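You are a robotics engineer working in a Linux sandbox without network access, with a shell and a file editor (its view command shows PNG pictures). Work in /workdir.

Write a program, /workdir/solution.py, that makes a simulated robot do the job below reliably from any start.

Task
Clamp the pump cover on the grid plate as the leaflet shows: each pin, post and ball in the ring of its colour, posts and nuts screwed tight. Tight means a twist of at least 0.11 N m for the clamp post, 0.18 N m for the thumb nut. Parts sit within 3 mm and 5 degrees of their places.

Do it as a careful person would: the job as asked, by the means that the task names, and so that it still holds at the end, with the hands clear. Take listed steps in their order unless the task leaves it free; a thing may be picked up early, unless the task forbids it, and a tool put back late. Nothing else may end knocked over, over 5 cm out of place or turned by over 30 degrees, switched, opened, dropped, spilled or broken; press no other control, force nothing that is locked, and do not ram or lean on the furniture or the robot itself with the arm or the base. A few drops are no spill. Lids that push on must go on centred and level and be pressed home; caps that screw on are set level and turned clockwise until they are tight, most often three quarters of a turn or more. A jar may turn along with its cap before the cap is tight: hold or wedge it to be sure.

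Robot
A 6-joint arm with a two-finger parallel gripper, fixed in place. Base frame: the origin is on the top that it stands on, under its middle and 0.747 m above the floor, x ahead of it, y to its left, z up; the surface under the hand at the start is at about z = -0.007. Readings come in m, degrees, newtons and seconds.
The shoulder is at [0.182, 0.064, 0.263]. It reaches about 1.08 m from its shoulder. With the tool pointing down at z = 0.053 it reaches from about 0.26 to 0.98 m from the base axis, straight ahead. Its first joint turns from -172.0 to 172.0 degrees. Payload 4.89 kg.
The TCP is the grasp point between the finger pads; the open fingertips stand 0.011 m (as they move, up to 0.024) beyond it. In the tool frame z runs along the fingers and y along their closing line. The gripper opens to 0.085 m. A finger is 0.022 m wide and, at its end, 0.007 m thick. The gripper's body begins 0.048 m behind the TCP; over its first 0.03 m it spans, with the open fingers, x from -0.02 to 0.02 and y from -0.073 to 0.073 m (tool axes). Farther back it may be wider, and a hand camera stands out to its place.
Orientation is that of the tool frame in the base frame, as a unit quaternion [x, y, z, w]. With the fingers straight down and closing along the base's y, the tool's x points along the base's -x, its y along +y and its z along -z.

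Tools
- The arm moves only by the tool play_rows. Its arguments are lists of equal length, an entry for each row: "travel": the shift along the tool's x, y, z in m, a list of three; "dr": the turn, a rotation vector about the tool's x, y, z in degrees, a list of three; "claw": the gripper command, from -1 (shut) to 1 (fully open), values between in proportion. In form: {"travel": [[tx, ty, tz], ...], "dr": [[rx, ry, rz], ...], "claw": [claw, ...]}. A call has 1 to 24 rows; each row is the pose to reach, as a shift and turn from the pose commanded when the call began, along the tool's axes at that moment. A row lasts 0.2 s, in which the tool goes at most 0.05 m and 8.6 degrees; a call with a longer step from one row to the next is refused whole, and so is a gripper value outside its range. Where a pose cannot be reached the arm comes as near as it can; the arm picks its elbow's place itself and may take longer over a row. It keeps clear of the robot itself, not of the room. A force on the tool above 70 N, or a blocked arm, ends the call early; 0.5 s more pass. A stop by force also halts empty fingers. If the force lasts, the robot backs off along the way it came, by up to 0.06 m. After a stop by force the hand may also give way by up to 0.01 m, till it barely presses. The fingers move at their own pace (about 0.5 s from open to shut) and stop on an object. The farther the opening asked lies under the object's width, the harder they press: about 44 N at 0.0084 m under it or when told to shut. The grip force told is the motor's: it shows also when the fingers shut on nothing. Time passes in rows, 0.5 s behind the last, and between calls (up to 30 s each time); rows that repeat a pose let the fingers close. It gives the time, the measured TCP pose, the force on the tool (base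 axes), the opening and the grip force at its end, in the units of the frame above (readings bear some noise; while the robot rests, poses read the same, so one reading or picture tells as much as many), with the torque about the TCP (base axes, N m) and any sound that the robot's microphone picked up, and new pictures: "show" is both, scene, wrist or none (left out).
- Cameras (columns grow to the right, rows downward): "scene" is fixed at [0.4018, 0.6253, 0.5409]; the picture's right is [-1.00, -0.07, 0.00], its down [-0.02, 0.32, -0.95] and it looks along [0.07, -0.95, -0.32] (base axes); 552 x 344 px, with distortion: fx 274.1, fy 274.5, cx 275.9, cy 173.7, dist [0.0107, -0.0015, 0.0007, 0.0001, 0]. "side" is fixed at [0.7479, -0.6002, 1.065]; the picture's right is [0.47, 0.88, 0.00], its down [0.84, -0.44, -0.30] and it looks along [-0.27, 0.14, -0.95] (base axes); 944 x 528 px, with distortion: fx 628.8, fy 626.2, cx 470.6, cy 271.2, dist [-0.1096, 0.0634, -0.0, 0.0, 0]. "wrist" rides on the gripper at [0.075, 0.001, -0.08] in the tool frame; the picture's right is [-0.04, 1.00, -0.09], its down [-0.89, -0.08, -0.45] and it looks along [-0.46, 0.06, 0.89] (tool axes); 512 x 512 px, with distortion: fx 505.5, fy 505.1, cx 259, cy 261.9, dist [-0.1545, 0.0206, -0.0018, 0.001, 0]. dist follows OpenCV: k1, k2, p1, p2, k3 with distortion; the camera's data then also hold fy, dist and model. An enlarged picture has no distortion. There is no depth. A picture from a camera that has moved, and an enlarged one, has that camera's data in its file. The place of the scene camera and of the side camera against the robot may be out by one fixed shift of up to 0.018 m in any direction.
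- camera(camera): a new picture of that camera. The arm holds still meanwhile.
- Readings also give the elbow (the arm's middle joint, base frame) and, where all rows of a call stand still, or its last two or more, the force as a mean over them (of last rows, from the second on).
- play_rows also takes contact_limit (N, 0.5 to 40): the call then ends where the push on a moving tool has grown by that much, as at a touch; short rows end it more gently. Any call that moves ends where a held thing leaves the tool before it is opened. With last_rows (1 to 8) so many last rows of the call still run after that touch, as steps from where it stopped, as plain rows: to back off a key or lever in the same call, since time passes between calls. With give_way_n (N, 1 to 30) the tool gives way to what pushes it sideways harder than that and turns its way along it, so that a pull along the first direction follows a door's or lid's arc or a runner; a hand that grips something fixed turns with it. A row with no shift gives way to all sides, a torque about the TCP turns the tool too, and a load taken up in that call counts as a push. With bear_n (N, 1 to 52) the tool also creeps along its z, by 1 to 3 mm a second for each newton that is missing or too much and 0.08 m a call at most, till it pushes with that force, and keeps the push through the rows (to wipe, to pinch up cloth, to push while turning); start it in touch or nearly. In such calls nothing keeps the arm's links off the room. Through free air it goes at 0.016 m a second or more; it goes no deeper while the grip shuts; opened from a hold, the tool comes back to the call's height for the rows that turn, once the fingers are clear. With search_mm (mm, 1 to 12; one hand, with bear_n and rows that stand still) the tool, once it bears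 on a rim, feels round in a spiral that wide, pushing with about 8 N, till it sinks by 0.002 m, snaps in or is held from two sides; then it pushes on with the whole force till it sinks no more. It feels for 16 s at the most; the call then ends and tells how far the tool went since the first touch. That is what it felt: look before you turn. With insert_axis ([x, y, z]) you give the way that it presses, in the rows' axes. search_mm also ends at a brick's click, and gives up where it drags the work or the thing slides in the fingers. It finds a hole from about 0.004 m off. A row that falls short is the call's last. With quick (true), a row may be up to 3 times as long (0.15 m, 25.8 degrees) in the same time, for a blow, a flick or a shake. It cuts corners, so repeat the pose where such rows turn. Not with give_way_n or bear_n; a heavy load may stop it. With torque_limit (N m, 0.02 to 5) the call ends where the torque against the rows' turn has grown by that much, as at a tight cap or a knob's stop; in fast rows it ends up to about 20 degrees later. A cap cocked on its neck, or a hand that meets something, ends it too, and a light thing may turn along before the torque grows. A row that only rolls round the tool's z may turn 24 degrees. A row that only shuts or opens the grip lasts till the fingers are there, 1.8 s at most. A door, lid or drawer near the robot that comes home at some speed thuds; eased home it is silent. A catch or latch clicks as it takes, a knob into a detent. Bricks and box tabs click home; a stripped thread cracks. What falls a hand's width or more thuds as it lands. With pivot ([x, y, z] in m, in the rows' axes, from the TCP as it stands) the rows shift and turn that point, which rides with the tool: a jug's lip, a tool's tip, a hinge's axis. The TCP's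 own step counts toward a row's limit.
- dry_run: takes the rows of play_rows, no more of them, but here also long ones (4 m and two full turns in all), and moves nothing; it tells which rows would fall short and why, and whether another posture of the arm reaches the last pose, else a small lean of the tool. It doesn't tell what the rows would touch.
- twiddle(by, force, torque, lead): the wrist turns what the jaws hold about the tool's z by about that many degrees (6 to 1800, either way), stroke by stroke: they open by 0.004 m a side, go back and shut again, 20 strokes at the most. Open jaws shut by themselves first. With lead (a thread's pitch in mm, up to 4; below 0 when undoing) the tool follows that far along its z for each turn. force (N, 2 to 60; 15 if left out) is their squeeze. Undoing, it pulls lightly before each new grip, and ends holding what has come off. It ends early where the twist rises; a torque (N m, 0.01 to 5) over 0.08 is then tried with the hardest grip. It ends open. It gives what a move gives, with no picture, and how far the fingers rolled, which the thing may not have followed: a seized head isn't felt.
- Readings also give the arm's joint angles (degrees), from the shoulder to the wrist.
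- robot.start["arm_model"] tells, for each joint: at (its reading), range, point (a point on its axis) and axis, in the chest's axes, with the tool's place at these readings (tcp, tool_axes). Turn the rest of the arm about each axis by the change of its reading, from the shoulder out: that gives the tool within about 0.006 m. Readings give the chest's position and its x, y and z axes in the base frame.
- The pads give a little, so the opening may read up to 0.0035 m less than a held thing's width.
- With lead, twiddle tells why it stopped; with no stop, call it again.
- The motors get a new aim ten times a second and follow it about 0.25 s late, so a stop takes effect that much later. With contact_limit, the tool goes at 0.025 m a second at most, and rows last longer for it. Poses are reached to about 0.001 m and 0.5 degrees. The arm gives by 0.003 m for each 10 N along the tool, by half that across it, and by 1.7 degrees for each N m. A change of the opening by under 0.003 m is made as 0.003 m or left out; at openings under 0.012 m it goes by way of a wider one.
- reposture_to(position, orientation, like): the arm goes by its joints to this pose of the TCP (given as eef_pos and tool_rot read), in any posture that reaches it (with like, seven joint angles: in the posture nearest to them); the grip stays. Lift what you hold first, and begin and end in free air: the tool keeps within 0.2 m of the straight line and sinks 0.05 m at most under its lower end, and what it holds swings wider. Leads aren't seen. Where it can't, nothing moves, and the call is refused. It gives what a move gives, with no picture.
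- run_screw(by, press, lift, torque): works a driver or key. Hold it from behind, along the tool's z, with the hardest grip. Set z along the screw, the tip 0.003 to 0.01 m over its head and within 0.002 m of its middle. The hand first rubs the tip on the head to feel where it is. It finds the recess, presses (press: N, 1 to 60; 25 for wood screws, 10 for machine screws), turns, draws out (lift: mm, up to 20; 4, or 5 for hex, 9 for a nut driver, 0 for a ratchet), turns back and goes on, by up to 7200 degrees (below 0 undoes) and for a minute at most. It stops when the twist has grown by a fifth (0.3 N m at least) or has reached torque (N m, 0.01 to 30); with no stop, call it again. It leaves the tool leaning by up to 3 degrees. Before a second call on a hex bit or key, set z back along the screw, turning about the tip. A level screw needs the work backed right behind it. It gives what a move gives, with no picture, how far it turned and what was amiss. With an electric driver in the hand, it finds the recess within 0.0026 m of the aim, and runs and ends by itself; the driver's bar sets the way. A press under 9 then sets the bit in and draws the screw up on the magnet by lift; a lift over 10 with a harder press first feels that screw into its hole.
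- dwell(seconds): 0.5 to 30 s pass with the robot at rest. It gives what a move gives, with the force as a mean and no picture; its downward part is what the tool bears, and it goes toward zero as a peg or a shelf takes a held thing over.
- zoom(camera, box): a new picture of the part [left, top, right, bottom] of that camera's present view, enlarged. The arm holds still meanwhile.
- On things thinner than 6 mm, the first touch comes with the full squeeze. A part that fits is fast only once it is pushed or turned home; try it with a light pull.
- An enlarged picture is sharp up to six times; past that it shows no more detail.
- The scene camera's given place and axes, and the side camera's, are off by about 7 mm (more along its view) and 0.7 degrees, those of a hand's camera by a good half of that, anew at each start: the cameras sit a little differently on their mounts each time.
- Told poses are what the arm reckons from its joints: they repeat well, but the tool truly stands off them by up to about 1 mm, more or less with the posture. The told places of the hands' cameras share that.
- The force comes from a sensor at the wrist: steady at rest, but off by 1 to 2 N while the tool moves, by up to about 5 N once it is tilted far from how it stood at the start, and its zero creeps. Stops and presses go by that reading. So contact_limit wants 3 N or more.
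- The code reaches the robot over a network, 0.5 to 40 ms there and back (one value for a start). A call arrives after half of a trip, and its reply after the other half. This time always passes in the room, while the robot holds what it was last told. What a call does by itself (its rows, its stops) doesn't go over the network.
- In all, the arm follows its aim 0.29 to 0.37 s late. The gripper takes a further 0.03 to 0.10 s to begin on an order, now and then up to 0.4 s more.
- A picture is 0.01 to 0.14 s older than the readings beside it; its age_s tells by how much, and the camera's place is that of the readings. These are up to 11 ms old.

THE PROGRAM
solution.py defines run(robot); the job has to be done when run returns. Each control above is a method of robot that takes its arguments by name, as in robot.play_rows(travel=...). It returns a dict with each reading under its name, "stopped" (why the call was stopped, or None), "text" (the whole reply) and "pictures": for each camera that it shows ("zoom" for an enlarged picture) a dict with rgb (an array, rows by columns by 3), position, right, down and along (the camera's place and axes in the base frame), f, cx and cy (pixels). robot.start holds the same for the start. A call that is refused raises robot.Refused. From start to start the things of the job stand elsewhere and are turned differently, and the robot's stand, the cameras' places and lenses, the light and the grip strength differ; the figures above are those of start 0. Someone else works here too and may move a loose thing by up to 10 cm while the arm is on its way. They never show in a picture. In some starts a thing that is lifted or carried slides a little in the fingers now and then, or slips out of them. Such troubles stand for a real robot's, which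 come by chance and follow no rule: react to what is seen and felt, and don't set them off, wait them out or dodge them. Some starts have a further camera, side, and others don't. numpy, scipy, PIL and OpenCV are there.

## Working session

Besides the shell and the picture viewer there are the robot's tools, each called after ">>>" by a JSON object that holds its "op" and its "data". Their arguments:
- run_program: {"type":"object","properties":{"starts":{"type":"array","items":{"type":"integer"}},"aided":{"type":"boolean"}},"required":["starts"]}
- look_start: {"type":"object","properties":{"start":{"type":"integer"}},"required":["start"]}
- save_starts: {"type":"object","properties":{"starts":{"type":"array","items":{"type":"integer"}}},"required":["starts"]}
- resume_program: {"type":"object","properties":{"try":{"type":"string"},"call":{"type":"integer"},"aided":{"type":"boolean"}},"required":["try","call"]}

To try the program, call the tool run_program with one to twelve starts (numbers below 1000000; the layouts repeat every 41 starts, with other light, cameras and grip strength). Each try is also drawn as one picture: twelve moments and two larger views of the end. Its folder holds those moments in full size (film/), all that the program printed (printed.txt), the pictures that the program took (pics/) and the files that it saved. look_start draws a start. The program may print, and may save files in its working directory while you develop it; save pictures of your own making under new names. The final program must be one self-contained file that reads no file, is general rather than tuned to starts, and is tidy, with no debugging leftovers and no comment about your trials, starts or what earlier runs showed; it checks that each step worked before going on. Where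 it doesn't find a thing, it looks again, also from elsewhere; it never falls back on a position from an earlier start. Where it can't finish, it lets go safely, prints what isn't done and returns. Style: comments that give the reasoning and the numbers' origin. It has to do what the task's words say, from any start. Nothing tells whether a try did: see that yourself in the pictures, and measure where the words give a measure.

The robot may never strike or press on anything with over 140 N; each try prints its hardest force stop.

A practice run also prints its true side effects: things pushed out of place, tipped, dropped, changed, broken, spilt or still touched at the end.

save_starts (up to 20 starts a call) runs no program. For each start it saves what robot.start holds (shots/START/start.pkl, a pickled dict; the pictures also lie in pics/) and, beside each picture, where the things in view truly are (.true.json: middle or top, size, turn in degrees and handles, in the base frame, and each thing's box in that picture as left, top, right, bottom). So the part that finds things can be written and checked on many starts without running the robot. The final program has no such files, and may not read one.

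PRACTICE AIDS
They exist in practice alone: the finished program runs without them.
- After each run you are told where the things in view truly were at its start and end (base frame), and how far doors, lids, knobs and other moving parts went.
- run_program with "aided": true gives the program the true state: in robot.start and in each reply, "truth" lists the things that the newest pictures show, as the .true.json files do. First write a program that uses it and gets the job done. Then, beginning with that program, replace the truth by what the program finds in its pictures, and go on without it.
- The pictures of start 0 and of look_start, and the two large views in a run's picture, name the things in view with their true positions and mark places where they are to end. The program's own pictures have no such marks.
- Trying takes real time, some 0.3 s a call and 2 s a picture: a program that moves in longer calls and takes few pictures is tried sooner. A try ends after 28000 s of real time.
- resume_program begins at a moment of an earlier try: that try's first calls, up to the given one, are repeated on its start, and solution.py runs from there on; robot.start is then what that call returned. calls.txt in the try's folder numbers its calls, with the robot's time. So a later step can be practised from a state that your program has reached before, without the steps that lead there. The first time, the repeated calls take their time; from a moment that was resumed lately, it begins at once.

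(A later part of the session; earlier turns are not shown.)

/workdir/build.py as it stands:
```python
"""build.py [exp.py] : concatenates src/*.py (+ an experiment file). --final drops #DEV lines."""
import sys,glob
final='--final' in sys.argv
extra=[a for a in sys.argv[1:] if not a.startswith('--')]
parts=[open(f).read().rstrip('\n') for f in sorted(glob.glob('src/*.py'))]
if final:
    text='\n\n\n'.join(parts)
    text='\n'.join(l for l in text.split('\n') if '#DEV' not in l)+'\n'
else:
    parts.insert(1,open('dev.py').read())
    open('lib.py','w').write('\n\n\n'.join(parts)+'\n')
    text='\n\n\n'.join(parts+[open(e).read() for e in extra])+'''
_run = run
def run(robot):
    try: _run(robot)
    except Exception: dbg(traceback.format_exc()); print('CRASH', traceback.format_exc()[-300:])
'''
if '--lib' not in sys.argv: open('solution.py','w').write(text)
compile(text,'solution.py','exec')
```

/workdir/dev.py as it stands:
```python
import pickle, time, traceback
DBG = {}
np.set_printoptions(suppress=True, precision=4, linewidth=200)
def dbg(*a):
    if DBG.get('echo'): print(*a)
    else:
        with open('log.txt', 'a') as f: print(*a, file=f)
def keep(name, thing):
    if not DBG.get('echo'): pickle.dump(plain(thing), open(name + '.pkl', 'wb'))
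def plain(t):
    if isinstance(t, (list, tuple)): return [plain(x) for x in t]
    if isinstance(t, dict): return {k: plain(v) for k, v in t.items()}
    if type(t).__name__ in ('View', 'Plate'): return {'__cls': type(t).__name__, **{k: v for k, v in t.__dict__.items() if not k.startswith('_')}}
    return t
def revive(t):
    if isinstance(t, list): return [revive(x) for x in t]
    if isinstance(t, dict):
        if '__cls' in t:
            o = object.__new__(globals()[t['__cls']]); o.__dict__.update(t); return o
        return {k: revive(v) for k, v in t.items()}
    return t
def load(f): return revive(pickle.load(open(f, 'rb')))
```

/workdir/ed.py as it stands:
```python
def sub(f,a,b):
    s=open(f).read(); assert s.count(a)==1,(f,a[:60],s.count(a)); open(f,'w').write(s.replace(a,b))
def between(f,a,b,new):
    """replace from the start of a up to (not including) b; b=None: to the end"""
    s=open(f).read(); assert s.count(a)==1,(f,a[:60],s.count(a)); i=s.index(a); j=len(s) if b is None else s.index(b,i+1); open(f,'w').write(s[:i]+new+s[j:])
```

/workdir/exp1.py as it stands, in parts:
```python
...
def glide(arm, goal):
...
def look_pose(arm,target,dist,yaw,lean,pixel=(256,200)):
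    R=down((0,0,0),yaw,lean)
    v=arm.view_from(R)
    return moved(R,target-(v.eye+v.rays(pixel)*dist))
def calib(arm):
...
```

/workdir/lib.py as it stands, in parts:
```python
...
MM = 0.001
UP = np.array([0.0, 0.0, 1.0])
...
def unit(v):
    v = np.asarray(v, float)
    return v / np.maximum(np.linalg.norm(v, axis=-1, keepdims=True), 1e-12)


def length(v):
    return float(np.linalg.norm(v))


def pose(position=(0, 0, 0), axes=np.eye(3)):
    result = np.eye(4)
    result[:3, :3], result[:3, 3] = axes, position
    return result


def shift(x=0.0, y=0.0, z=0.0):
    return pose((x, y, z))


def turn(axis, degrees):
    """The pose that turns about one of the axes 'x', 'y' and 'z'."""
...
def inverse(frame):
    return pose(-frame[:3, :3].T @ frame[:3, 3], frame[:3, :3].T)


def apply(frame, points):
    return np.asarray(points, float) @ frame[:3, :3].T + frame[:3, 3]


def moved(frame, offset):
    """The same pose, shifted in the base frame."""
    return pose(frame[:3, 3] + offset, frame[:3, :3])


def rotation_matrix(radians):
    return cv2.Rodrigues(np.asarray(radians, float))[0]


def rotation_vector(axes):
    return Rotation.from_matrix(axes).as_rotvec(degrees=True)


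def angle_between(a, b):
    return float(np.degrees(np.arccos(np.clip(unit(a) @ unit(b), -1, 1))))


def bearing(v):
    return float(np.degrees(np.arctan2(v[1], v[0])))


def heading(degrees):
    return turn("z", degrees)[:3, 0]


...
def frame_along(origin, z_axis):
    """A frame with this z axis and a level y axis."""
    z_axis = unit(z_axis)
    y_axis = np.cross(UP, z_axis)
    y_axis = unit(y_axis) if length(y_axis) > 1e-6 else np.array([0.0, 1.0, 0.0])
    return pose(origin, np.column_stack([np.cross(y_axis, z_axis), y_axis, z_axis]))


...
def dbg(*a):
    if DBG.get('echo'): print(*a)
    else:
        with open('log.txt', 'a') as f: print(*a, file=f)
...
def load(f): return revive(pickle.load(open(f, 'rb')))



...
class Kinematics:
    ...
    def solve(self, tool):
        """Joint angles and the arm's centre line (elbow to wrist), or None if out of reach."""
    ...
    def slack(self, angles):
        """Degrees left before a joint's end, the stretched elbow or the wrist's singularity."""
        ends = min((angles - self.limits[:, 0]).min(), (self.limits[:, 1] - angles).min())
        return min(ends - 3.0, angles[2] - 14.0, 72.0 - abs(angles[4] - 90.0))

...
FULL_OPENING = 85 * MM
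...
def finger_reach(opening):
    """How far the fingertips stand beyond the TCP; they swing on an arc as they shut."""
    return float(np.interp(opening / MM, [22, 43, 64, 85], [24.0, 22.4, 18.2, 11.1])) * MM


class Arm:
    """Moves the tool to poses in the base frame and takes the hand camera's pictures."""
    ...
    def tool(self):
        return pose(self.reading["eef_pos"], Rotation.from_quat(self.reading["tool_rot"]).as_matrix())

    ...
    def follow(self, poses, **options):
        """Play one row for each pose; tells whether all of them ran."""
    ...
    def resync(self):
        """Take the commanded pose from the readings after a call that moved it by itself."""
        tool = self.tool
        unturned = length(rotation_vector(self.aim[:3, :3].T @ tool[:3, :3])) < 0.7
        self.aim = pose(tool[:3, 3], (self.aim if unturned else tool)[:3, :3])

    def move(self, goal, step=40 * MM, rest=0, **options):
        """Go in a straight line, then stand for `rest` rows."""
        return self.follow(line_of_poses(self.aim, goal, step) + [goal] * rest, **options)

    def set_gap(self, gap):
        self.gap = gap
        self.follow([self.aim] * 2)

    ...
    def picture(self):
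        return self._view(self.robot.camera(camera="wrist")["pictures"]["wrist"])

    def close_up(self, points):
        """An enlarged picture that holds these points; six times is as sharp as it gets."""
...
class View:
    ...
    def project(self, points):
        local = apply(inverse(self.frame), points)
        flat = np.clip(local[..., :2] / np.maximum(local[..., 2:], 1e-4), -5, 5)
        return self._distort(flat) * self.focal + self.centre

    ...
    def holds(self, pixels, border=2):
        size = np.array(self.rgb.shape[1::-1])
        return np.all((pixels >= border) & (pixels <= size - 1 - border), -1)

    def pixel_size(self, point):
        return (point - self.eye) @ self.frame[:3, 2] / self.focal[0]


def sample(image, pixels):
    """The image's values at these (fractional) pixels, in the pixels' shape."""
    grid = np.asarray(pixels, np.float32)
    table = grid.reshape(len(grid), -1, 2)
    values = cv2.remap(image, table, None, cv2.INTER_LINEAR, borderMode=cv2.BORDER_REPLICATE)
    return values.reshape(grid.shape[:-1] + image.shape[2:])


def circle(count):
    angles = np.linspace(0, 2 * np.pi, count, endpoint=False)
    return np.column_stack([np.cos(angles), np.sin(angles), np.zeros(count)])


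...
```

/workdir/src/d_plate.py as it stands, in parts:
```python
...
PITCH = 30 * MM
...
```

View /workdir/view/a.png

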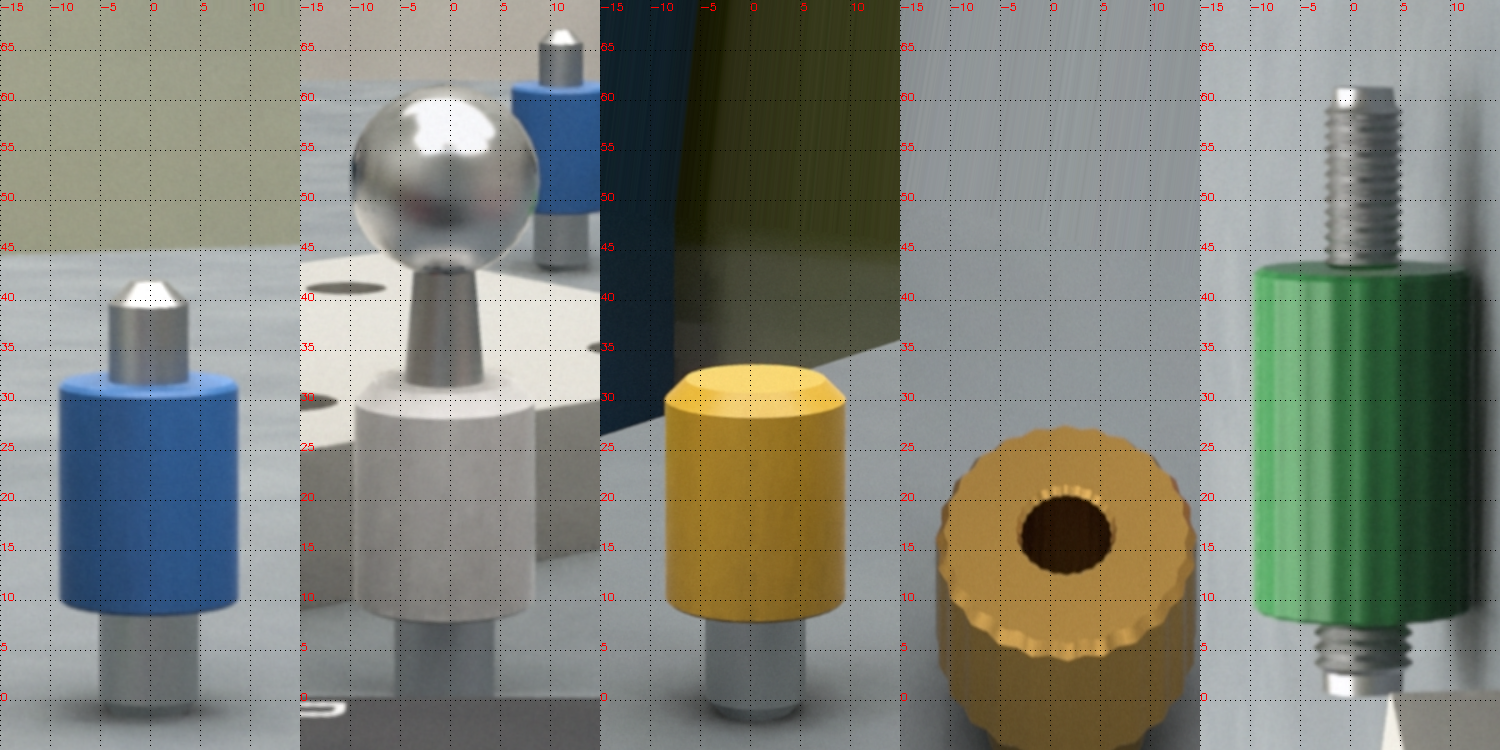

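```bash
cd /workdir && cat > src/e_shapes.py <<'EOF'
# -------------------------------------------------------------------- shapes
# A shape is a list of solids, in millimetres at the kit's nominal size.  Each
# solid gives the edges that it may show to an eye, as points with tangents, and
# the distance of points from it (negative inside).

EDGE_SPACING = 1.5


def rim(radius, z, x=0.0, y=0.0):
    spokes = circle(max(12, int(2 * np.pi * radius / EDGE_SPACING)))
    return np.hstack([spokes * radius + (x, y, z), np.cross(UP, spokes)])


def stroke(start, end):
    start, end = np.array(start, float), np.array(end, float)
    count = max(1, int(length(end - start) / EDGE_SPACING))
    points = start + (np.arange(count)[:, None] + 0.5) / count * (end - start)
    return np.hstack([points, np.tile(unit(end - start), (count, 1))])


def outside_by(excess):
    """Signed distance from the amounts by which a point exceeds a solid along each axis."""
    return np.sqrt((np.maximum(excess, 0) ** 2).sum(-1)) + np.minimum(excess.max(-1), 0)


class Cylinder:
    def __init__(self, radius, bottom, top, bevel=0.0, bore=0.0):
        self.radius, self.bottom, self.top, self.bevel = radius, bottom, top, bevel
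        self.rims = [rim(radius, bottom), rim(radius, top - bevel)]
        if bevel:
            self.rims.append(rim(radius - bevel, top))
        if bore:
            self.rims += [rim(bore, bottom), rim(bore, top)]

    def edges(self, eye):
        result = list(self.rims)
        away = np.hypot(eye[0], eye[1])
        if away > self.radius:
            for sign in (-1, 1):
                x, y, _ = self.radius * heading(bearing(eye) + sign * np.degrees(np.arccos(self.radius / away)))
                result.append(stroke((x, y, self.bottom), (x, y, self.top - self.bevel)))
        return result

    def distance(self, points):
        x, y, z = np.moveaxis(points, -1, 0)
        radial, above = np.hypot(x, y) - self.radius, z - self.top
        plain = outside_by(np.stack([radial, np.maximum(above, self.bottom - z)], -1))
        return np.maximum(plain, (radial + above + self.bevel) / np.sqrt(2)) if self.bevel else plain


class Sphere:
    def __init__(self, radius, z):
        self.radius, self.middle = radius, z * UP

    def edges(self, eye):
        sine = min(self.radius / length(eye - self.middle), 0.9)
        facing = frame_along(self.middle, eye - self.middle)
        ring = rim(self.radius * np.sqrt(1 - sine ** 2), self.radius * sine)
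        return [np.hstack([apply(facing, ring[:, :3]), ring[:, 3:] @ facing[:3, :3].T])]

    def distance(self, points):
        return np.linalg.norm(points - self.middle, axis=-1) - self.radius


class Block:
    def __init__(self, xs, ys, zs, holes=()):
        spans = np.array([xs, ys, zs], float)
        self.middle, self.half = spans.mean(1), np.ptp(spans, axis=1) / 2
        corners = np.array(list(itertools.product(*spans)))
        self.lines = [stroke(a, b) for a, b in itertools.combinations(corners, 2) if (a != b).sum() == 1]
        self.lines += [rim(radius, z, x, y) for x, y, radius in holes for z in zs]

    def edges(self, eye):
        return self.lines

    def distance(self, points):
        return outside_by(abs(points - self.middle) - self.half)


# Measured on enlarged pictures of the parts.  A part's origin is the middle of the
# face that it rests on when fitted, with z up.  A clamp arm's x runs from its hole
# to its nose; the cover's x runs through its two holes and y to its wide side.
SPIGOT = Cylinder(5, -11, 0)
SHAPES = {
    "post": [Cylinder(11, 0, 34), Cylinder(4.6, -8, 0), Cylinder(3.7, 34, 52)],
    "locating pin": [Cylinder(9, 0, 22), SPIGOT, Cylinder(4, 22, 32, bevel=2)],
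    "rest pin": [Cylinder(9, 0, 22, bevel=2), SPIGOT],
    "ball": [Cylinder(9, 0, 22, bevel=2), SPIGOT, Cylinder(3.5, 22, 34), Sphere(9.5, 42)],
    "nut": [Cylinder(12.8, 7, 19, bore=4.5), Cylinder(8, 0, 7, bore=4.5)],
    "clamp arm": [Block((-10, 55), (-10, 10), (0, 10), [(0, 0, 4.6)])],
    "cover": [Block((-48, 48), (-17, 38), (0, 12), [(-30, 0, 4.5), (30, 0, 4.5)]),
              Cylinder(16, 12, 28, bore=10)],
    "holder": [Block((-80, 80), (-52, 52), (0, 18), [(x, y, 5.5) for x in (-56, 0, 56) for y in (-28, 28)])],
}


class Thing:
    """A shape at a pose."""

    def __init__(self, kind, frame, scale, solids=None):
        self.kind, self.frame, self.scale = kind, frame, scale
        self.solids = solids or SHAPES[kind]
        self.colour = None
        self.support = 0.0  # the share of its outline that the pictures bore out

    def at(self, frame):
        other = Thing(self.kind, frame, self.scale, self.solids)
        other.colour = self.colour
        return other

    def point(self, x=0.0, y=0.0, z=0.0):
        return apply(self.frame, np.array([x, y, z]) * MM * self.scale)

    @property
    def axis(self):
        return self.frame[:3, 2]

    def edges(self, eye):
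        local_eye = apply(inverse(self.frame), eye) / (MM * self.scale)
        edges = np.vstack([edge for solid in self.solids for edge in solid.edges(local_eye)])
        return apply(self.frame, edges[:, :3] * MM * self.scale), edges[:, 3:] @ self.frame[:3, :3].T

    @property
    def skeleton(self):
        return self.edges(self.point(x=1000))[0]

    @property
    def middle(self):
        local = apply(inverse(self.frame), self.skeleton)
        return apply(self.frame, (local.min(0) + local.max(0)) / 2)

    def surroundings(self, margin):
        """Points that span the thing and a margin round it, to frame a picture with."""
        return (self.skeleton[::4, None] + margin * np.vstack([np.eye(3), -np.eye(3)])).reshape(-1, 3)

    def distance(self, points):
        local = apply(inverse(self.frame), points) / (MM * self.scale)
        return np.min([solid.distance(local) for solid in self.solids], axis=0) * MM * self.scale

    def hides(self, points, eye):
        """Which points this thing hides from the eye, by stepping along the lines of sight."""
        sights = unit(eye - points)
        along = np.full(len(points), 0.8 * MM)
        hidden = np.zeros(len(points), bool)
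        for _ in range(12):
            gap = self.distance(points + sights * along[:, None])
            hidden |= gap < -0.05 * MM
            along += np.maximum(1.2 * gap, 2 * MM)
        return hidden


def behind_fingers(view, points, margin=0.5 * MM):
    """Which points the fingers and their links hide, as boxes in the tool frame."""
    to_tool = inverse(view.tool)
    eye, ends = apply(to_tool, view.eye), apply(to_tool, points)
    half, tip = view.opening / 2, finger_reach(view.opening)
    boxes = [((-11 * MM, half, tip - 38 * MM), (11 * MM, half + 14 * MM, tip)),
             ((-19 * MM, half / 2, -0.1), (19 * MM, half + 34 * MM, tip - 38 * MM))]
    hidden = np.zeros(ends.shape[:-1], bool)
    for (low, high), mirror in itertools.product(boxes, ([1, 1, 1], [1, -1, 1])):
        sights = (ends - eye) * mirror + 1e-12
        first = (np.array(low) - margin - eye * mirror) / sights
        second = (np.array(high) + margin - eye * mirror) / sights
        enter, leave = np.minimum(first, second).max(-1), np.maximum(first, second).min(-1)
        hidden |= (enter < leave) & (enter < 1) & (leave > 0)
    return hidden
EOF
cat > src/f_fit.py <<'EOF'
# ----------------------------------------------------------- outline fitting

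def edge_image(view):
    """Gradients of brightness and of two colour differences, and their noise level."""
    if not hasattr(view, "_edges"):
        red, green, blue = np.moveaxis(np.sqrt(view.rgb.astype(np.float32) + 8), 2, 0)
        # Colour counts for more than brightness, which shadows and flutes change too.
        mix = np.dstack([(red + green + blue) / 3, red - green, (red + green) / 2 - blue])
        mix = cv2.GaussianBlur(mix, (0, 0), 1.3)
        gradient = np.gradient(mix, axis=1), np.gradient(mix, axis=0)
        view._edges = *gradient, max(float(np.median(np.linalg.norm(gradient[0], axis=2))), 0.008)
    return view._edges


def outline(thing, view, others=()):
    """The edge points of a thing that the view shows, with their pixels and image normals."""
    points, tangents = thing.edges(view.eye)
    shown = ~behind_fingers(view, points)
    for body in (thing, *others):
        shown &= ~body.hides(points, view.eye)
    pixels = view.project(points)
    along = view.project(points + tangents * 0.1 * MM) - pixels
    # An edge that points at the eye has no direction in the picture.
    shown &= np.linalg.norm(along, axis=1) > 0.03 * MM / view.pixel_size(points)
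    shown &= view.holds(pixels)
    return points[shown], pixels[shown], unit(along[shown, ::-1] * [1, -1])


def nearest_edges(view, pixels, normals, reach):
    """Signed pixel distance along each normal to a clear edge within reach, or nan."""
    across, down, noise = edge_image(view)
    steps = np.arange(-np.ceil(reach) - 1, np.ceil(reach) + 2)
    beside = np.array([-2.0, 0.0, 2.0])[:, None] * (normals[:, ::-1] * [1, -1])[:, None]
    probes = (pixels[:, None] + beside)[:, :, None] + steps[:, None] * normals[:, None, None]
    dx, dy = sample(across, probes).mean(1), sample(down, probes).mean(1)
    nx, ny = normals.T[:, :, None, None]
    strength = np.linalg.norm(dx * nx + dy * ny, axis=2)
    crosswise = np.linalg.norm(dx * ny - dy * nx, axis=2)
    before, here, after = strength[:, :-2], strength[:, 1:-1], strength[:, 2:]
    peak = (here >= before) & (here > after) & (here > 3 * noise) & (here > 1.7 * crosswise[:, 1:-1])
    merit = peak * np.sqrt(here) * np.exp(-(steps[1:-1] / reach) ** 2)
    pick = np.arange(len(pixels)), merit.argmax(1)
    curve = np.minimum(before[pick] - 2 * here[pick] + after[pick], -1e-9)
    exact = steps[1:-1][pick[1]] + 0.5 * (before[pick] - after[pick]) / curve
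    return np.where(merit[pick] > 0, exact, np.nan)


def support(thing, views, others=(), within=0.4 * MM):
    """The share of the thing's outline that has an edge close by in the pictures."""
    hits = [np.zeros(10, bool)]  # so that a barely visible thing earns little
    for view in views:
        points, pixels, normals = outline(thing, view, others)
        if len(points):
            reach = max(1.5, within / view.pixel_size(points[0]))
            hits.append(abs(nearest_edges(view, pixels, normals, reach)) <= reach)
    return float(np.concatenate(hits).mean())


ANY_WAY = (5 * MM,) * 3 + (0.3,) * 3
UPRIGHT = (5 * MM,) * 3 + (1e-5, 1e-5, 0.3)


def refine(thing, views, doubt=2.5 * MM, spread=ANY_WAY, axes=np.eye(3), others=()):
    """Pull a thing's outline onto the edges in the pictures, from up to `doubt` away.

    `spread` tells how far it may be off along and (in radians) about `axes`.
    """
    freedom = np.kron(np.eye(2), axes) * np.array(spread)
    state = np.zeros(6)
    first, pivot = thing, thing.middle
    for reach in [*np.geomspace(doubt, 0.5 * MM, 6), 0.5 * MM]:
        slopes, gaps = [np.zeros((0, 6))], [np.zeros(0)]
        for view in views:
            points, pixels, normals = outline(thing, view, others)
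            if not len(points):
                continue
            size = view.pixel_size(pivot)
            gap = nearest_edges(view, pixels, normals, max(2.0, reach / size)) * size
            pull = np.column_stack([((view.project(points + step) - pixels) * normals).sum(1)
                                    for step in np.eye(3) * 1e-5]) * size / 1e-5
            found = np.isfinite(gap)
            slopes.append(np.hstack([pull, np.cross(points - pivot, pull)])[found] @ freedom)
            gaps.append(gap[found])
        slope, gap = np.vstack(slopes), np.concatenate(gaps)
        step = np.zeros(6)
        for _ in range(4):  # reweighted least squares; neighbouring points share their errors
            weight = 1 / (1 + ((gap - slope @ step) / (0.35 * reach)) ** 2) ** 2 / reach ** 2
            step = np.linalg.solve(slope.T * weight @ slope + np.eye(6), slope.T @ (weight * gap) - state)
        state += step
        change = freedom @ state
        thing = first.at(pose(pivot + change[:3], rotation_matrix(change[3:])) @ pose(-pivot) @ first.frame)
    thing.support = support(thing, views, others)
    return thing
EOF
cat >> dev.py <<'EOF'
def overlay(view, things, others=()):
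    im = np.ascontiguousarray(view.rgb[..., ::-1]).copy()
    for t in things:
        for u in outline(t, view, others)[1]:
            cv2.circle(im, (int(u[0] * 16), int(u[1] * 16)), 20, (255, 0, 255), -1, cv2.LINE_AA, 4)
    return im
def snap(name, view, things, others=()):
    DBG['n'] = DBG.get('n', 0) + 1
    cv2.imwrite(f"o{DBG['n']:03d}_{name.replace(' ', '_')}.jpg", overlay(view, things, others))
    keep(f"o{DBG['n']:03d}", [view, [(t.kind, t.frame, t.scale) for t in things]])
def tell(t):
    return f"{t.kind}/{t.colour} o={np.round(t.frame[:3,3]*1000,1)} tilt={angle_between(t.axis,UP):.1f} az={bearing(t.axis):.0f} yaw={bearing(t.frame[:3,0]):.1f} sup={t.support:.2f}"
def from_truth(t, scale):
    kind = {'clamp post': 'post', 'tooling ball': 'ball', 'thumb nut': 'nut', 'pump cover': 'cover', 'pin holder': 'holder'}.get(t['name'], t['name'])
    th = Thing(kind, turn('z', t['yaw']) @ turn('y', t['tilt']), scale)
    return th.at(moved(th.frame, np.array(t['centre']) - th.middle))
EOF
sed -n '1,/^def run/p' exp1.py | head -n -1 > exp0.py
cat > exp2.py <<'EOF'
def run(robot):
    arm=Arm(robot)
    plate=calib(arm)
    out=[]
    for t in robot.start['truth']:
        if 'leaflet' in t['name']: continue
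        th=from_truth(t,plate.scale); vs=[]
        az=bearing(th.middle)
        for yaw in (-50,40):
            g=look_pose(arm,th.middle,0.22,az+yaw,0)
            glide(arm,g); vs.append(arm.close_up(th.surroundings(0.01)))
        out.append((t,vs))
    keep('parts',out)
EOF
python3 build.py exp0.py exp2.py
```

```text
(no output)
```

>>> {"op": "run_program", "data": {"starts": [1], "aided": true}}

```text
start 1: the program ran to its end; ended at 111 s after 64 calls; force stops 0; side effects: none; picture: runs/011_start1/film.png
truly, at the start (base frame, m): locating pin middle [0.445, -0.315, 0.011], turned -6.0 degrees; locating pin middle [0.56, -0.019, 0.011], turned 140.0 degrees; rest pin middle [0.45, -0.111, 0.006], turned -110.0 degrees; tooling ball middle [0.248, -0.161, 0.02], turned 114.0 degrees; pump cover middle [0.698, -0.253, 0.004], turned 137.0 degrees; clamp arm middle [0.783, -0.15, -0.004], turned 74.0 degrees; clamp arm middle [0.655, 0.019, -0.004], turned 158.0 degrees; clamp post middle [0.369, -0.021, 0.001], turned -118.0 degrees; thumb nut middle [0.871, -0.014, 0.0], turned -53.0 degrees; clamp post middle [0.426, -0.206, 0.001], turned 58.0 degrees; thumb nut middle [0.769, -0.031, 0.0], turned 64.0 degrees; pin holder middle [0.349, -0.134, 0.0], turned 8.0 degrees
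truly, at the end (base frame, m): locating pin middle [0.445, -0.315, 0.011], turned -6.0 degrees; locating pin middle [0.56, -0.019, 0.011], turned 140.0 degrees; rest pin middle [0.45, -0.111, 0.006], turned -110.0 degrees; tooling ball middle [0.248, -0.161, 0.02], turned 114.0 degrees; pump cover middle [0.698, -0.253, 0.004], turned 137.0 degrees; clamp arm middle [0.783, -0.15, -0.004], turned 74.0 degrees; clamp arm middle [0.655, 0.019, -0.004], turned 158.0 degrees; clamp post middle [0.369, -0.021, 0.001], turned -118.0 degrees; thumb nut middle [0.871, -0.014, 0.0], turned -53.0 degrees; clamp post middle [0.426, -0.206, 0.001], turned 58.0 degrees; thumb nut middle [0.769, -0.031, 0.0], turned 64.0 degrees; pin holder middle [0.349, -0.134, 0.0], turned 8.0 degrees; fixture leaflet middle [0.644, 0.19, 0.115], turned 4.0 degrees
```

```bash
cd /workdir && cat > t4.py <<'EOF'
from lib import *
views,plate,mount=load('runs/011_start1/calib.pkl')
ims=[]
for t,vs in load('runs/011_start1/parts.pkl'):
    best=None;t0=time.time()
    for dy in (0,90,180,270):
        th=from_truth({**t,'yaw':t['yaw']+dy},plate.scale)
        f=refine(th,vs)
        if best is None or f.support>best.support: best=f;bd=dy
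    print(tell(best),bd,(best.middle-t['centre'])*1000,round(time.time()-t0,2))
    ims.append(cv2.resize(overlay(vs[0],[best]),(448,448),interpolation=cv2.INTER_AREA))
print(plate.middle,plate.scale)
cv2.imwrite('view/a.png',np.vstack([np.hstack(ims[i:i+4]) for i in (0,4,8)]))
EOF
python3 t4.py
```

```text
locating pin/None o=[ 445.4 -314.5    1.8] tilt=0.3 az=-101 yaw=84.0 sup=0.96 90 [0.4006 0.4386 0.5335] 0.26
locating pin/None o=[560.1 -18.1   2. ] tilt=0.3 az=-61 yaw=-40.0 sup=0.96 180 [0.1565 0.8907 0.805 ] 0.27
rest pin/None o=[ 450.2 -110.7    2.1] tilt=0.4 az=-56 yaw=-110.0 sup=0.96 0 [0.2346 0.2399 1.2028] 0.22
ball/None o=[ 248.  -160.8    1.8] tilt=0.0 az=-85 yaw=-156.0 sup=0.89 90 [0.0131 0.2196 0.5994] 0.3
cover/None o=[ 704.7 -245.8   -9.4] tilt=0.8 az=33 yaw=137.5 sup=0.66 0 [ 0.2803  0.0681 -0.2578] 0.34
clamp arm/None o=[ 788.5 -129.2   -8.3] tilt=1.7 az=-12 yaw=-105.8 sup=0.86 180 [-0.106   0.5946  0.4085] 0.19
clamp arm/None o=[673.9  11.6  -8.3] tilt=1.1 az=67 yaw=158.1 sup=0.84 0 [-0.4923  0.5355  0.3613] 0.19
post/None o=[378.9  -2.8   1.6] tilt=90.6 az=-118 yaw=63.2 sup=0.77 0 [0.4148 0.0474 0.4122] 0.26
nut/None o=[870.1 -14.2  -9.6] tilt=6.3 az=7 yaw=-53.1 sup=0.80 0 [ 0.1111 -0.1085 -0.7752] 0.24
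post/None o=[ 414.7 -222.7    1.4] tilt=90.4 az=58 yaw=-121.7 sup=0.83 0 [-0.5287  0.6926  0.3035] 0.26
nut/None o=[768.5 -30.7  -9.1] tilt=3.6 az=-17 yaw=-116.0 sup=0.70 180 [-0.0192  0.1324 -0.27  ] 0.24
holder/None o=[ 348.3 -133.6   -8.6] tilt=0.2 az=-69 yaw=8.1 sup=0.80 0 [-0.6912  0.3487 -0.2446] 0.31
[ 0.6064 -0.1378  0.0046] 0.9308855241708278
```

View /workdir/view/a.png

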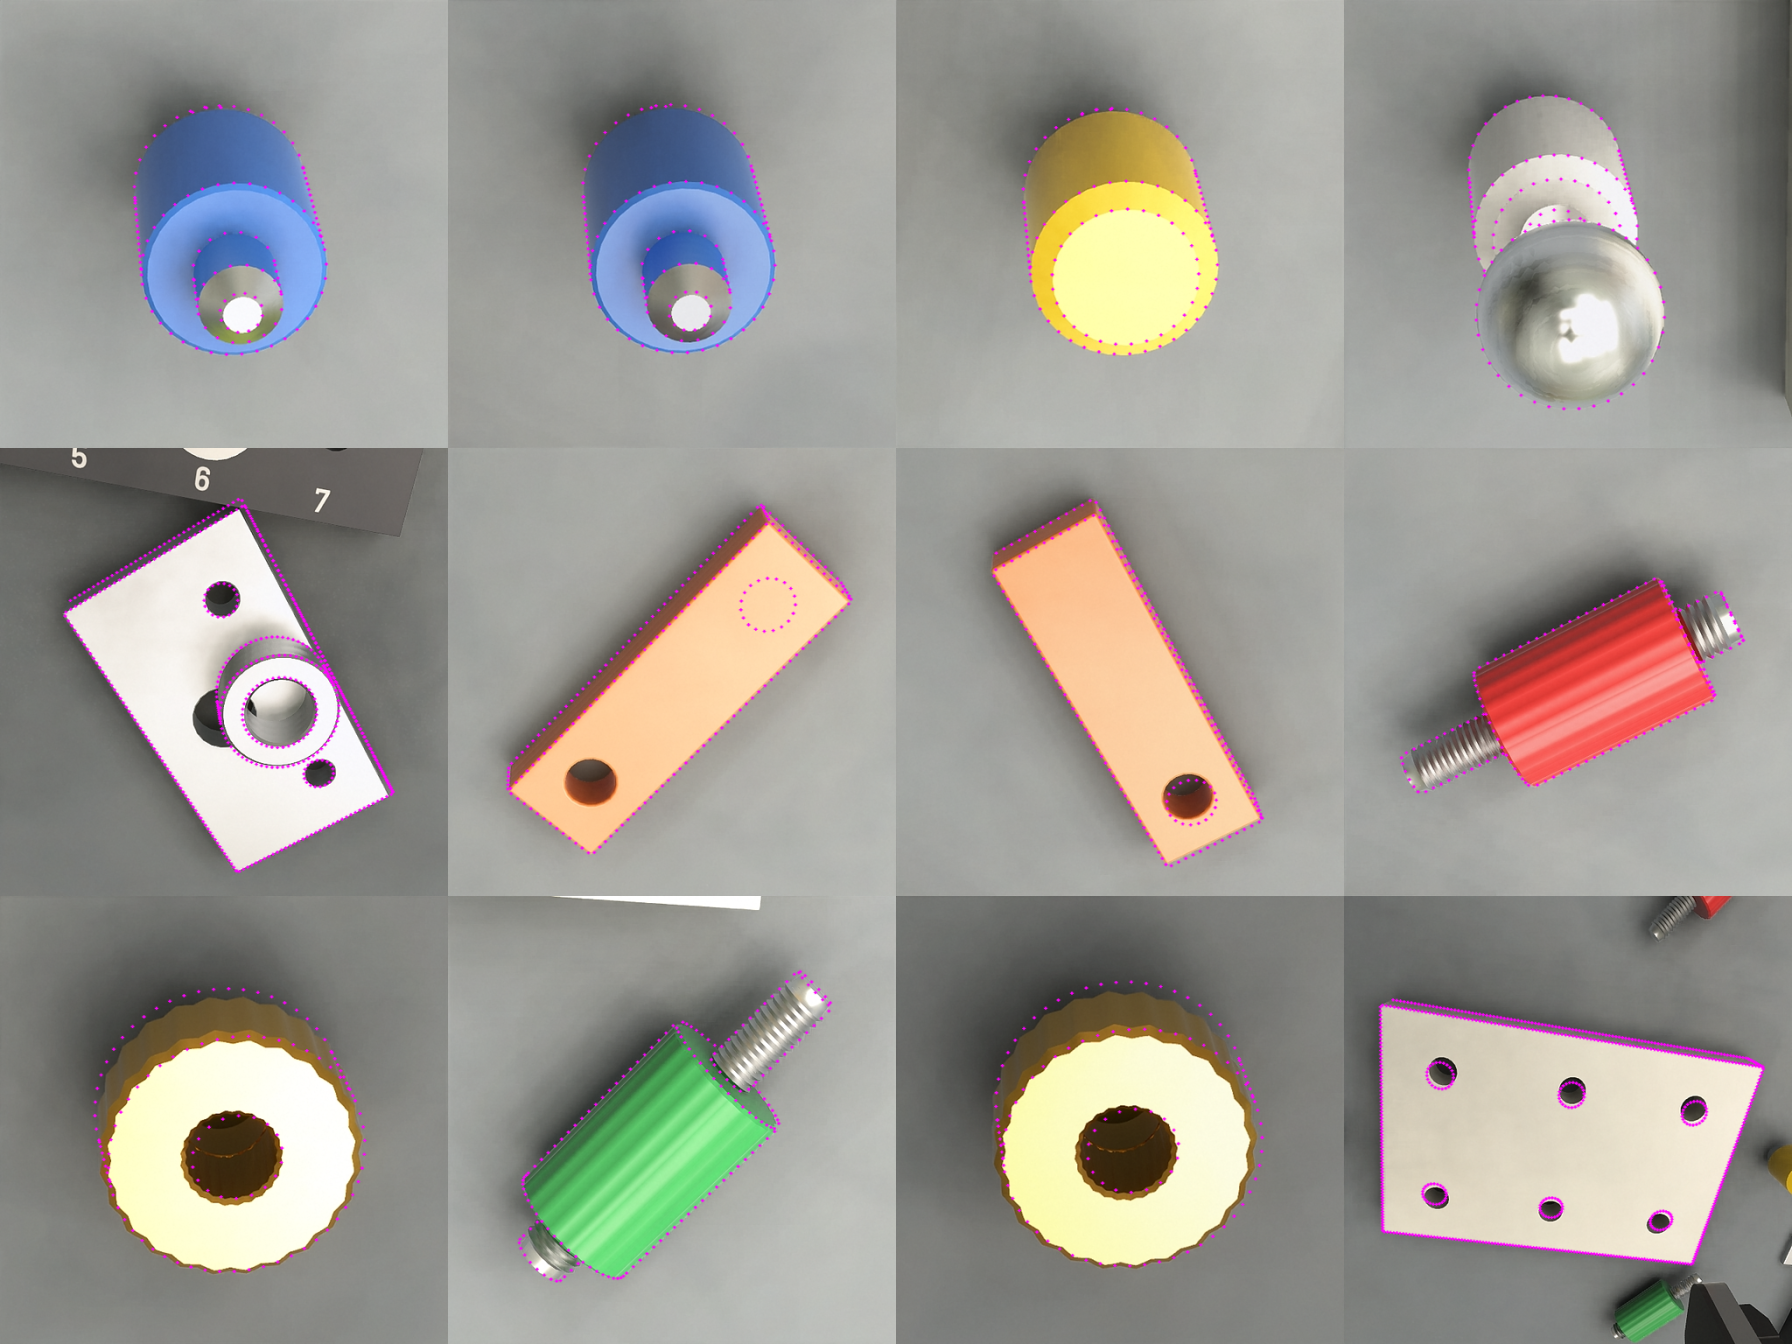

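```bash
cd /workdir && cat > t5.py <<'EOF'
from lib import *
import lib
views,plate,mount=load('runs/011_start1/calib.pkl')
P=load('runs/011_start1/parts.pkl'); s=plate.scale
def mkrim(r,z,x=0,y=0):
    sp=circle(60); return np.hstack([sp*r+(x,y,z),np.cross(UP,sp)])
def mkline(a,b):
    a,b=np.array(a,float),np.array(b,float); return np.hstack([a+np.linspace(.1,.9,30)[:,None]*(b-a),np.tile(unit(b-a),(30,1))])
def meas(th,vs,fn,x0,reach=(1.2,0.6,0.35,0.3)):
    x=np.array(x0,float)
    for r in reach:
        A=[];b=[]
        for v in vs:
            W=lambda x: apply(th.frame,fn(*x)[:,:3]*MM*s)
            p=W(x); u=v.project(p); t=v.project(p+fn(*x)[:,3:]@th.frame[:3,:3].T*1e-4)-u; n=unit(t[:,::-1]*[1,-1])
            g=nearest_edges(v,u,n,max(2,r*MM/v.pixel_size(p[0])))
            ok=np.isfinite(g)&~th.hides(p+unit(v.eye-p)*0.002,v.eye)
            J=np.column_stack([((v.project(W(x+e*1e-3))-u)*n).sum(1)/1e-3 for e in np.eye(len(x))])
            A.append(J[ok]);b.append(g[ok])
        A=np.vstack(A);b=np.concatenate(b)
        x+=least_squares(lambda d:np.r_[A@d-b,d*0.3],np.zeros(len(x)),loss='soft_l1',f_scale=2).x
    return np.round(x,2)
for i,dy in [(0,0),(2,0),(3,0),(4,0),(5,0),(6,0),(8,0),(10,0),(11,0),(7,0),(9,0)]:
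    t,vs=P[i]; th=from_truth(t,s); th=refine(th,vs,spread=UPRIGHT if th.kind!='post' else ANY_WAY); print(tell(th))
    R=lambda r,z,x=0,y=0,**k: print('   rim',(r,z,x,y),meas(th,vs,mkrim,[r,z,x,y],**k))
    def box(x0,x1,y0,y1,z): return np.vstack([mkline((x0,y0,z),(x1,y0,z)),mkline((x0,y1,z),(x1,y1,z)),mkline((x0,y0,z),(x0,y1,z)),mkline((x1,y0,z),(x1,y1,z))])
    B=lambda *a: print('   box',a,meas(th,vs,box,a))
    if th.kind=='locating pin': R(9,21.4,reach=(.3,.3));R(8.4,22,reach=(.3,.3));R(2,32);print(meas(th,vs,lambda z:mkrim(9,z),[0.]))
    if th.kind=='rest pin': R(9,20);R(7,22);print(meas(th,vs,lambda z:mkrim(9,z),[0.]))
    if th.kind=='cover': B(-48,48,-16,38,12);R(4.5,12,-30,0);R(4.5,12,30,0);R(15,28);R(9,28);R(8,12,0,17,reach=(3,2,1,.5))
    if th.kind=='clamp arm': B(-10,55,-10,10,10);R(4.6,10,1,0)
    if th.kind=='nut': R(12,19,reach=(.8,.5,.4));R(4.8,19,reach=(.8,.5,.4));R(12.8,18,reach=(.3,.3));print(meas(th,vs,lambda z:mkrim(12.8,z),[7.]))
    if th.kind=='holder': B(-80,80,-52,52,18);R(5.5,18,56,28,reach=(2,1,.5));R(5.5,18,-56,-28,reach=(2,1,.5))
# plate outline
th=Thing('plate',plate.frame,s,[Block((-112,112),(-82,82),(-14,0))]); vs=views[-6:-1]
print(meas(th,vs,box,[-112,112,-82,82,0],reach=(4,2,1,.5)))
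xx,yy=np.meshgrid(np.arange(70,150,.2),np.arange(-20,20,.2))
ims=[sample(v.rgb,v.project(apply(plate.frame,np.dstack([xx,yy,xx*0-10])*MM*s))) for v in vs[:4]]
for im in ims: im[::5,::50]=(255,0,0); im[::50,::5]=(255,0,0)
cv2.imwrite('view/a.png',np.hstack(ims)[...,::-1])
EOF
python3 t5.py
```

```text
locating pin/None o=[ 445.4 -314.6    1.8] tilt=0.0 az=-96 yaw=-6.0 sup=0.95
   rim (9, 21.4, 0, 0) [ 9.   21.68 -0.03 -0.08]
   rim (8.4, 22, 0, 0) [ 8.5  22.24 -0.02 -0.09]
   rim (2, 32, 0, 0) [ 1.81 32.19 -0.03 -0.09]
[0.5]
rest pin/None o=[ 450.3 -110.8    2.2] tilt=0.0 az=-71 yaw=-110.0 sup=0.96
   rim (9, 20, 0, 0) [ 8.99 19.87  0.05 -0.  ]
   rim (7, 22, 0, 0) [ 6.99 21.91  0.06 -0.02]
[0.23]
ball/None o=[ 248.  -160.8    1.8] tilt=0.0 az=-97 yaw=114.0 sup=0.86
cover/None o=[ 704.8 -245.7   -9.2] tilt=0.0 az=-3 yaw=137.5 sup=0.62
   box (-48, 48, -16, 38, 12) [-47.74  47.9  -15.44  38.02  12.33]
   rim (4.5, 12, -30, 0) [  4.57  12.42 -29.88  -0.62]
   rim (4.5, 12, 30, 0) [ 4.61 12.52 30.14 -0.65]
   rim (15, 28, 0, 0) [15.15 28.66  0.18 -0.61]
   rim (9, 28, 0, 0) [ 9.79 28.54  0.12 -0.58]
   rim (8, 12, 0, 17) [ 9.24 12.41  0.12 15.37]
clamp arm/None o=[ 777.7 -169.2   -9.3] tilt=0.0 az=-46 yaw=74.2 sup=0.85
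   box (-10, 55, -10, 10, 10) [-10.21  54.91  -9.44  10.12  11.16]
   rim (4.6, 10, 1, 0) [ 4.62 11.62  0.59  0.55]
clamp arm/None o=[673.9  11.7  -8.2] tilt=0.0 az=70 yaw=158.0 sup=0.84
   box (-10, 55, -10, 10, 10) [-9.43 54.99 -9.62  9.96 10.12]
   rim (4.6, 10, 1, 0) [ 4.68  9.41  0.95 -0.02]
nut/None o=[872.  -14.   -9.8] tilt=0.0 az=26 yaw=-53.0 sup=0.73
   rim (12, 19, 0, 0) [11.99 20.91 -0.55 -0.58]
   rim (4.8, 19, 0, 0) [ 4.82 20.08 -0.31 -0.38]
   rim (12.8, 18, 0, 0) [12.65 18.98 -0.33 -0.25]
[9.04]
nut/None o=[769.2 -30.7  -8.8] tilt=0.0 az=-32 yaw=64.0 sup=0.70
   rim (12, 19, 0, 0) [11.99 19.89 -0.78  0.32]
   rim (4.8, 19, 0, 0) [ 4.97 19.88 -0.8   0.33]
   rim (12.8, 18, 0, 0) [12.69 18.42 -0.51  0.19]
[6.96]
holder/None o=[ 348.3 -133.6   -8.7] tilt=0.0 az=-62 yaw=8.1 sup=0.80
   box (-80, 80, -52, 52, 18) [-79.99  79.85 -51.91  51.96  18.15]
   rim (5.5, 18, 56, 28) [ 5.69 18.29 54.87 30.01]
   rim (5.5, 18, -56, -28) [  5.71  18.16 -54.98 -29.97]
post/None o=[378.9  -2.8   1.6] tilt=90.6 az=-118 yaw=63.2 sup=0.77
post/None o=[ 414.7 -222.7    1.4] tilt=90.4 az=58 yaw=-121.7 sup=0.83
[-112.01  111.81  -81.68   81.86    0.33]
```

View /workdir/view/a.png

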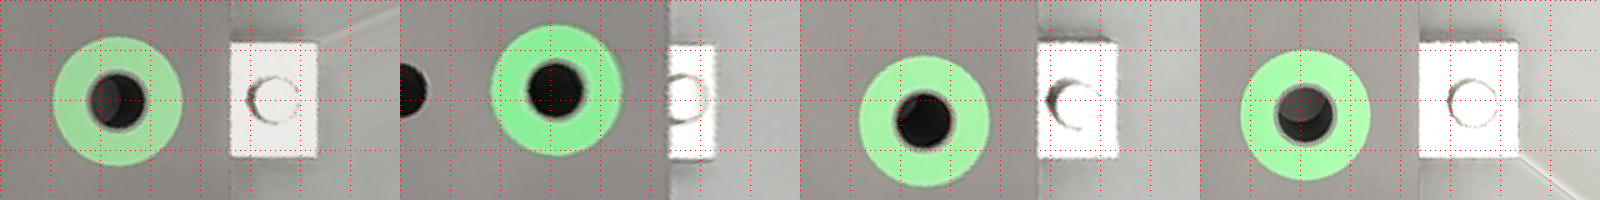

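```bash
cd /workdir && python3 - <<'EOF'
from ed import *
between('src/e_shapes.py','SHAPES = {','\n\nclass Thing','''SHAPES = {
    "post": [Cylinder(10.85, 0, 34), Cylinder(4.4, -8, 0), Cylinder(3.6, 34, 52)],
    "locating pin": [Cylinder(9, 0.2, 22, bevel=0.5), SPIGOT, Cylinder(4, 22, 32, bevel=2.2)],
    "rest pin": [Cylinder(9, 0.2, 22, bevel=2), SPIGOT],
    "ball": [Cylinder(9, 0.2, 22, bevel=2), SPIGOT, Cylinder(3.6, 22, 34), Sphere(9.4, 41.7)],
    "nut": [Cylinder(12.65, 7, 19, bevel=0.7, bore=4.9), Cylinder(8, 0, 7, bore=4.9)],
    "clamp arm": [Block((-10.8, 53.8), (-9.8, 9.8), (0.1, 9.9), [(0, 0, 4.6)])],
    "cover": [Block((-47.9, 47.9), (-14.9, 38.8), (0, 12), [(-30, 0, 4.6), (30, 0, 4.6), (0, 16, 9.2)]),
              Cylinder(16, 12, 28, bevel=0.8, bore=9.8)],
    "holder": [Block((-80, 80), (-52, 52), (0, 18), [(x, y, 5.7) for x in (-55, 0, 55) for y in (-30, 30)])],
}
''')
EOF
cat >> exp0.py <<'EOF'
def go(arm,goal,h=0.13):
    if arm.aim[2,3]<h-0.005: arm.move(moved(arm.aim,UP*(h-arm.aim[2,3])))
    glide(arm,moved(goal,UP*max(0,h-goal[2,3])))
    if goal[2,3]<h: arm.move(goal,rest=2)
def short(arm):
    return ' | '.join(l for l in arm.reading['text'].split('\n') if not l.startswith(('chest','elbow','joint','tool_rot','time')))
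def grip_pose(th,h,spin,lean,depth,width):
    return th.frame@turn('z',spin)@shift(z=h*MM*th.scale)@turn('y',180+lean)@shift(z=depth-finger_reach(width))
def best_of(arm,cands):
    def sc(g):
        s=arm.kinematics.solve(g)
        return -999 if s is None else min(arm.kinematics.slack(s[0]),25)-abs(s[0][5])*0.05
    return max(cands,key=sc)
def inspect(arm,th,name,others=()):
    vs=[];arm.gap=FULL_OPENING
    for yaw in (-50,40):
        go(arm,look_pose(arm,th.middle,0.22,bearing(th.middle)+yaw,0)); vs.append(arm.close_up(th.surroundings(0.01)))
    f=refine(th,vs,doubt=4*MM,others=others); snap(name,vs[-1],[f],others); dbg(name,tell(f),'d',(f.frame[:3,3]-th.frame[:3,3])*1000)
    return f
def pick(arm,th,g,gap):
    arm.gap=gap
    go(arm,moved(g,UP*0.03)); arm.move(g,step=0.005,contact_limit=5,rest=1); dbg('down',(arm.tool[:3,3]-g[:3,3])*1000,arm.reading['stopped'])
    arm.set_gap(0); dbg('grip',short(arm))
    held=inverse(arm.tool)@th.frame
    arm.move(moved(arm.aim,UP*0.05))
    return held
def in_hand(arm,th,held,name):
    t=th.at(arm.tool@held); v=arm.close_up(t.surroundings(0.006)); t=th.at(v.tool@held)
    f=refine(t,[v],doubt=1.5*MM,spread=(2*MM,0.5*MM,2*MM,0.005,0.08,0.005),axes=v.tool[:3,:3]); snap(name,v,[f])
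    h=inverse(v.tool)@f.frame
    dbg('in hand',name,(h[:3,3]-held[:3,3])*1000,rotation_vector(h[:3,:3]@held[:3,:3].T),f.support)
    return h
def insert(arm,th,held,seat,force,above):
    go(arm,moved(seat,UP*(above+0.008))@inverse(held))
    held=in_hand(arm,th,held,th.kind)
    g=moved(seat,UP*(above+0.002))@inverse(held)
    arm.move(g,rest=2)
    for i in range(3):
        e=(g[:3,3]-arm.tool[:3,3])*[1,1,0]
        if length(e)<0.25*MM: break
        arm.move(moved(arm.aim,e*0.8),rest=1)
    rep=lambda n: dbg('  ',n,((arm.tool@held)[:3,3]-seat[:3,3])*1000,short(arm))
    rep('hover')
    arm.move(moved(arm.aim,-UP*(above+0.004)),step=0.001,contact_limit=4); rep('touch')
    arm.follow([arm.aim]*8,bear_n=force,search_mm=2,insert_axis=(-arm.aim[2,:3]).tolist()); rep('bear')
    return held
def release(arm,gap):
    arm.set_gap(gap); dbg('  open',short(arm)); arm.resync()
    arm.move(moved(arm.aim,UP*0.05))
EOF
cat > exp3.py <<'EOF'
def run(robot):
    arm=Arm(robot)
    plate=calib(arm); s=plate.scale
    T=[from_truth(t,s) for t in robot.start['truth'] if 'leaflet' not in t['name']]
    hole=lambda i,j: apply(plate.frame,np.array([i,j,0])*PITCH*s)
    for th,h in zip([t for t in T if t.kind=='post'],(hole(-3,0),hole(3,0))):
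        th=inspect(arm,th,'lying'); th=th.at(frame_along(th.frame[:3,3],th.axis))
        g=best_of(arm,[grip_pose(th,13,0,-45,0,0.02),grip_pose(th,13,180,45,0,0.02)])
        held=pick(arm,th,g,0.032)
        seat=best_of(arm,[pose(h)@turn('z',a)@inverse(held) for a in range(0,360,15)])@held
        insert(arm,th,held,seat,6,8*MM*s)
        release(arm,0.032)
        f=inspect(arm,th.at(moved(seat,UP*0.003)),'set')
        arm.gap=0.032
        g=best_of(arm,[grip_pose(th.at(seat),16,a,0,0,0.02) for a in range(0,360,15)])
        go(arm,g)
        for i in range(3):
            arm.reading=robot.twiddle(by=1080,force=20,torque=0.2,lead=1.5*s); arm.resync(); dbg('tw',arm.reading['time_s'],short(arm),arm.reading['joint angles'],[k for k in arm.reading if len(k)>16],arm.reading['stopped'])
            if arm.reading['stopped']: break
        arm.move(moved(arm.aim,UP*0.05))
        f=inspect(arm,th.at(seat),'tight')
EOF
python3 build.py exp0.py exp3.py
```

```text
(no output)
```

>>> {"op": "run_program", "data": {"starts": [1], "aided": true}}

```text
start 1: the program ran to its end; ended at 381 s after 93 calls; force stops 0; side effects: none; picture: runs/012_start1/film.png
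truly, at the start (base frame, m): locating pin middle [0.445, -0.315, 0.011], turned -6.0 degrees; locating pin middle [0.56, -0.019, 0.011], turned 140.0 degrees; rest pin middle [0.45, -0.111, 0.006], turned -110.0 degrees; tooling ball middle [0.248, -0.161, 0.02], turned 114.0 degrees; pump cover middle [0.698, -0.253, 0.004], turned 137.0 degrees; clamp arm middle [0.783, -0.15, -0.004], turned 74.0 degrees; clamp arm middle [0.655, 0.019, -0.004], turned 158.0 degrees; clamp post middle [0.369, -0.021, 0.001], turned -118.0 degrees; thumb nut middle [0.871, -0.014, 0.0], turned -53.0 degrees; clamp post middle [0.426, -0.206, 0.001], turned 58.0 degrees; thumb nut middle [0.769, -0.031, 0.0], turned 64.0 degrees; pin holder middle [0.349, -0.134, 0.0], turned 8.0 degrees
truly, at the end (base frame, m): locating pin middle [0.445, -0.315, 0.011], turned -6.0 degrees; locating pin middle [0.56, -0.019, 0.011], turned 140.0 degrees; rest pin middle [0.45, -0.111, 0.006], turned -110.0 degrees; tooling ball middle [0.248, -0.161, 0.02], turned 114.0 degrees; pump cover middle [0.698, -0.253, 0.004], turned 137.0 degrees; clamp arm middle [0.783, -0.15, -0.004], turned 74.0 degrees; clamp arm middle [0.655, 0.019, -0.004], turned 158.0 degrees; clamp post middle [0.524, -0.15, 0.025], turned -110.0 degrees; thumb nut middle [0.871, -0.014, 0.0], turned -53.0 degrees; clamp post middle [0.69, -0.127, 0.025], turned -67.0 degrees; thumb nut middle [0.769, -0.031, 0.0], turned 64.0 degrees; fixture leaflet middle [0.644, 0.19, 0.115], turned 4.0 degrees; pin holder middle [0.349, -0.134, 0.0], turned 8.0 degrees
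```

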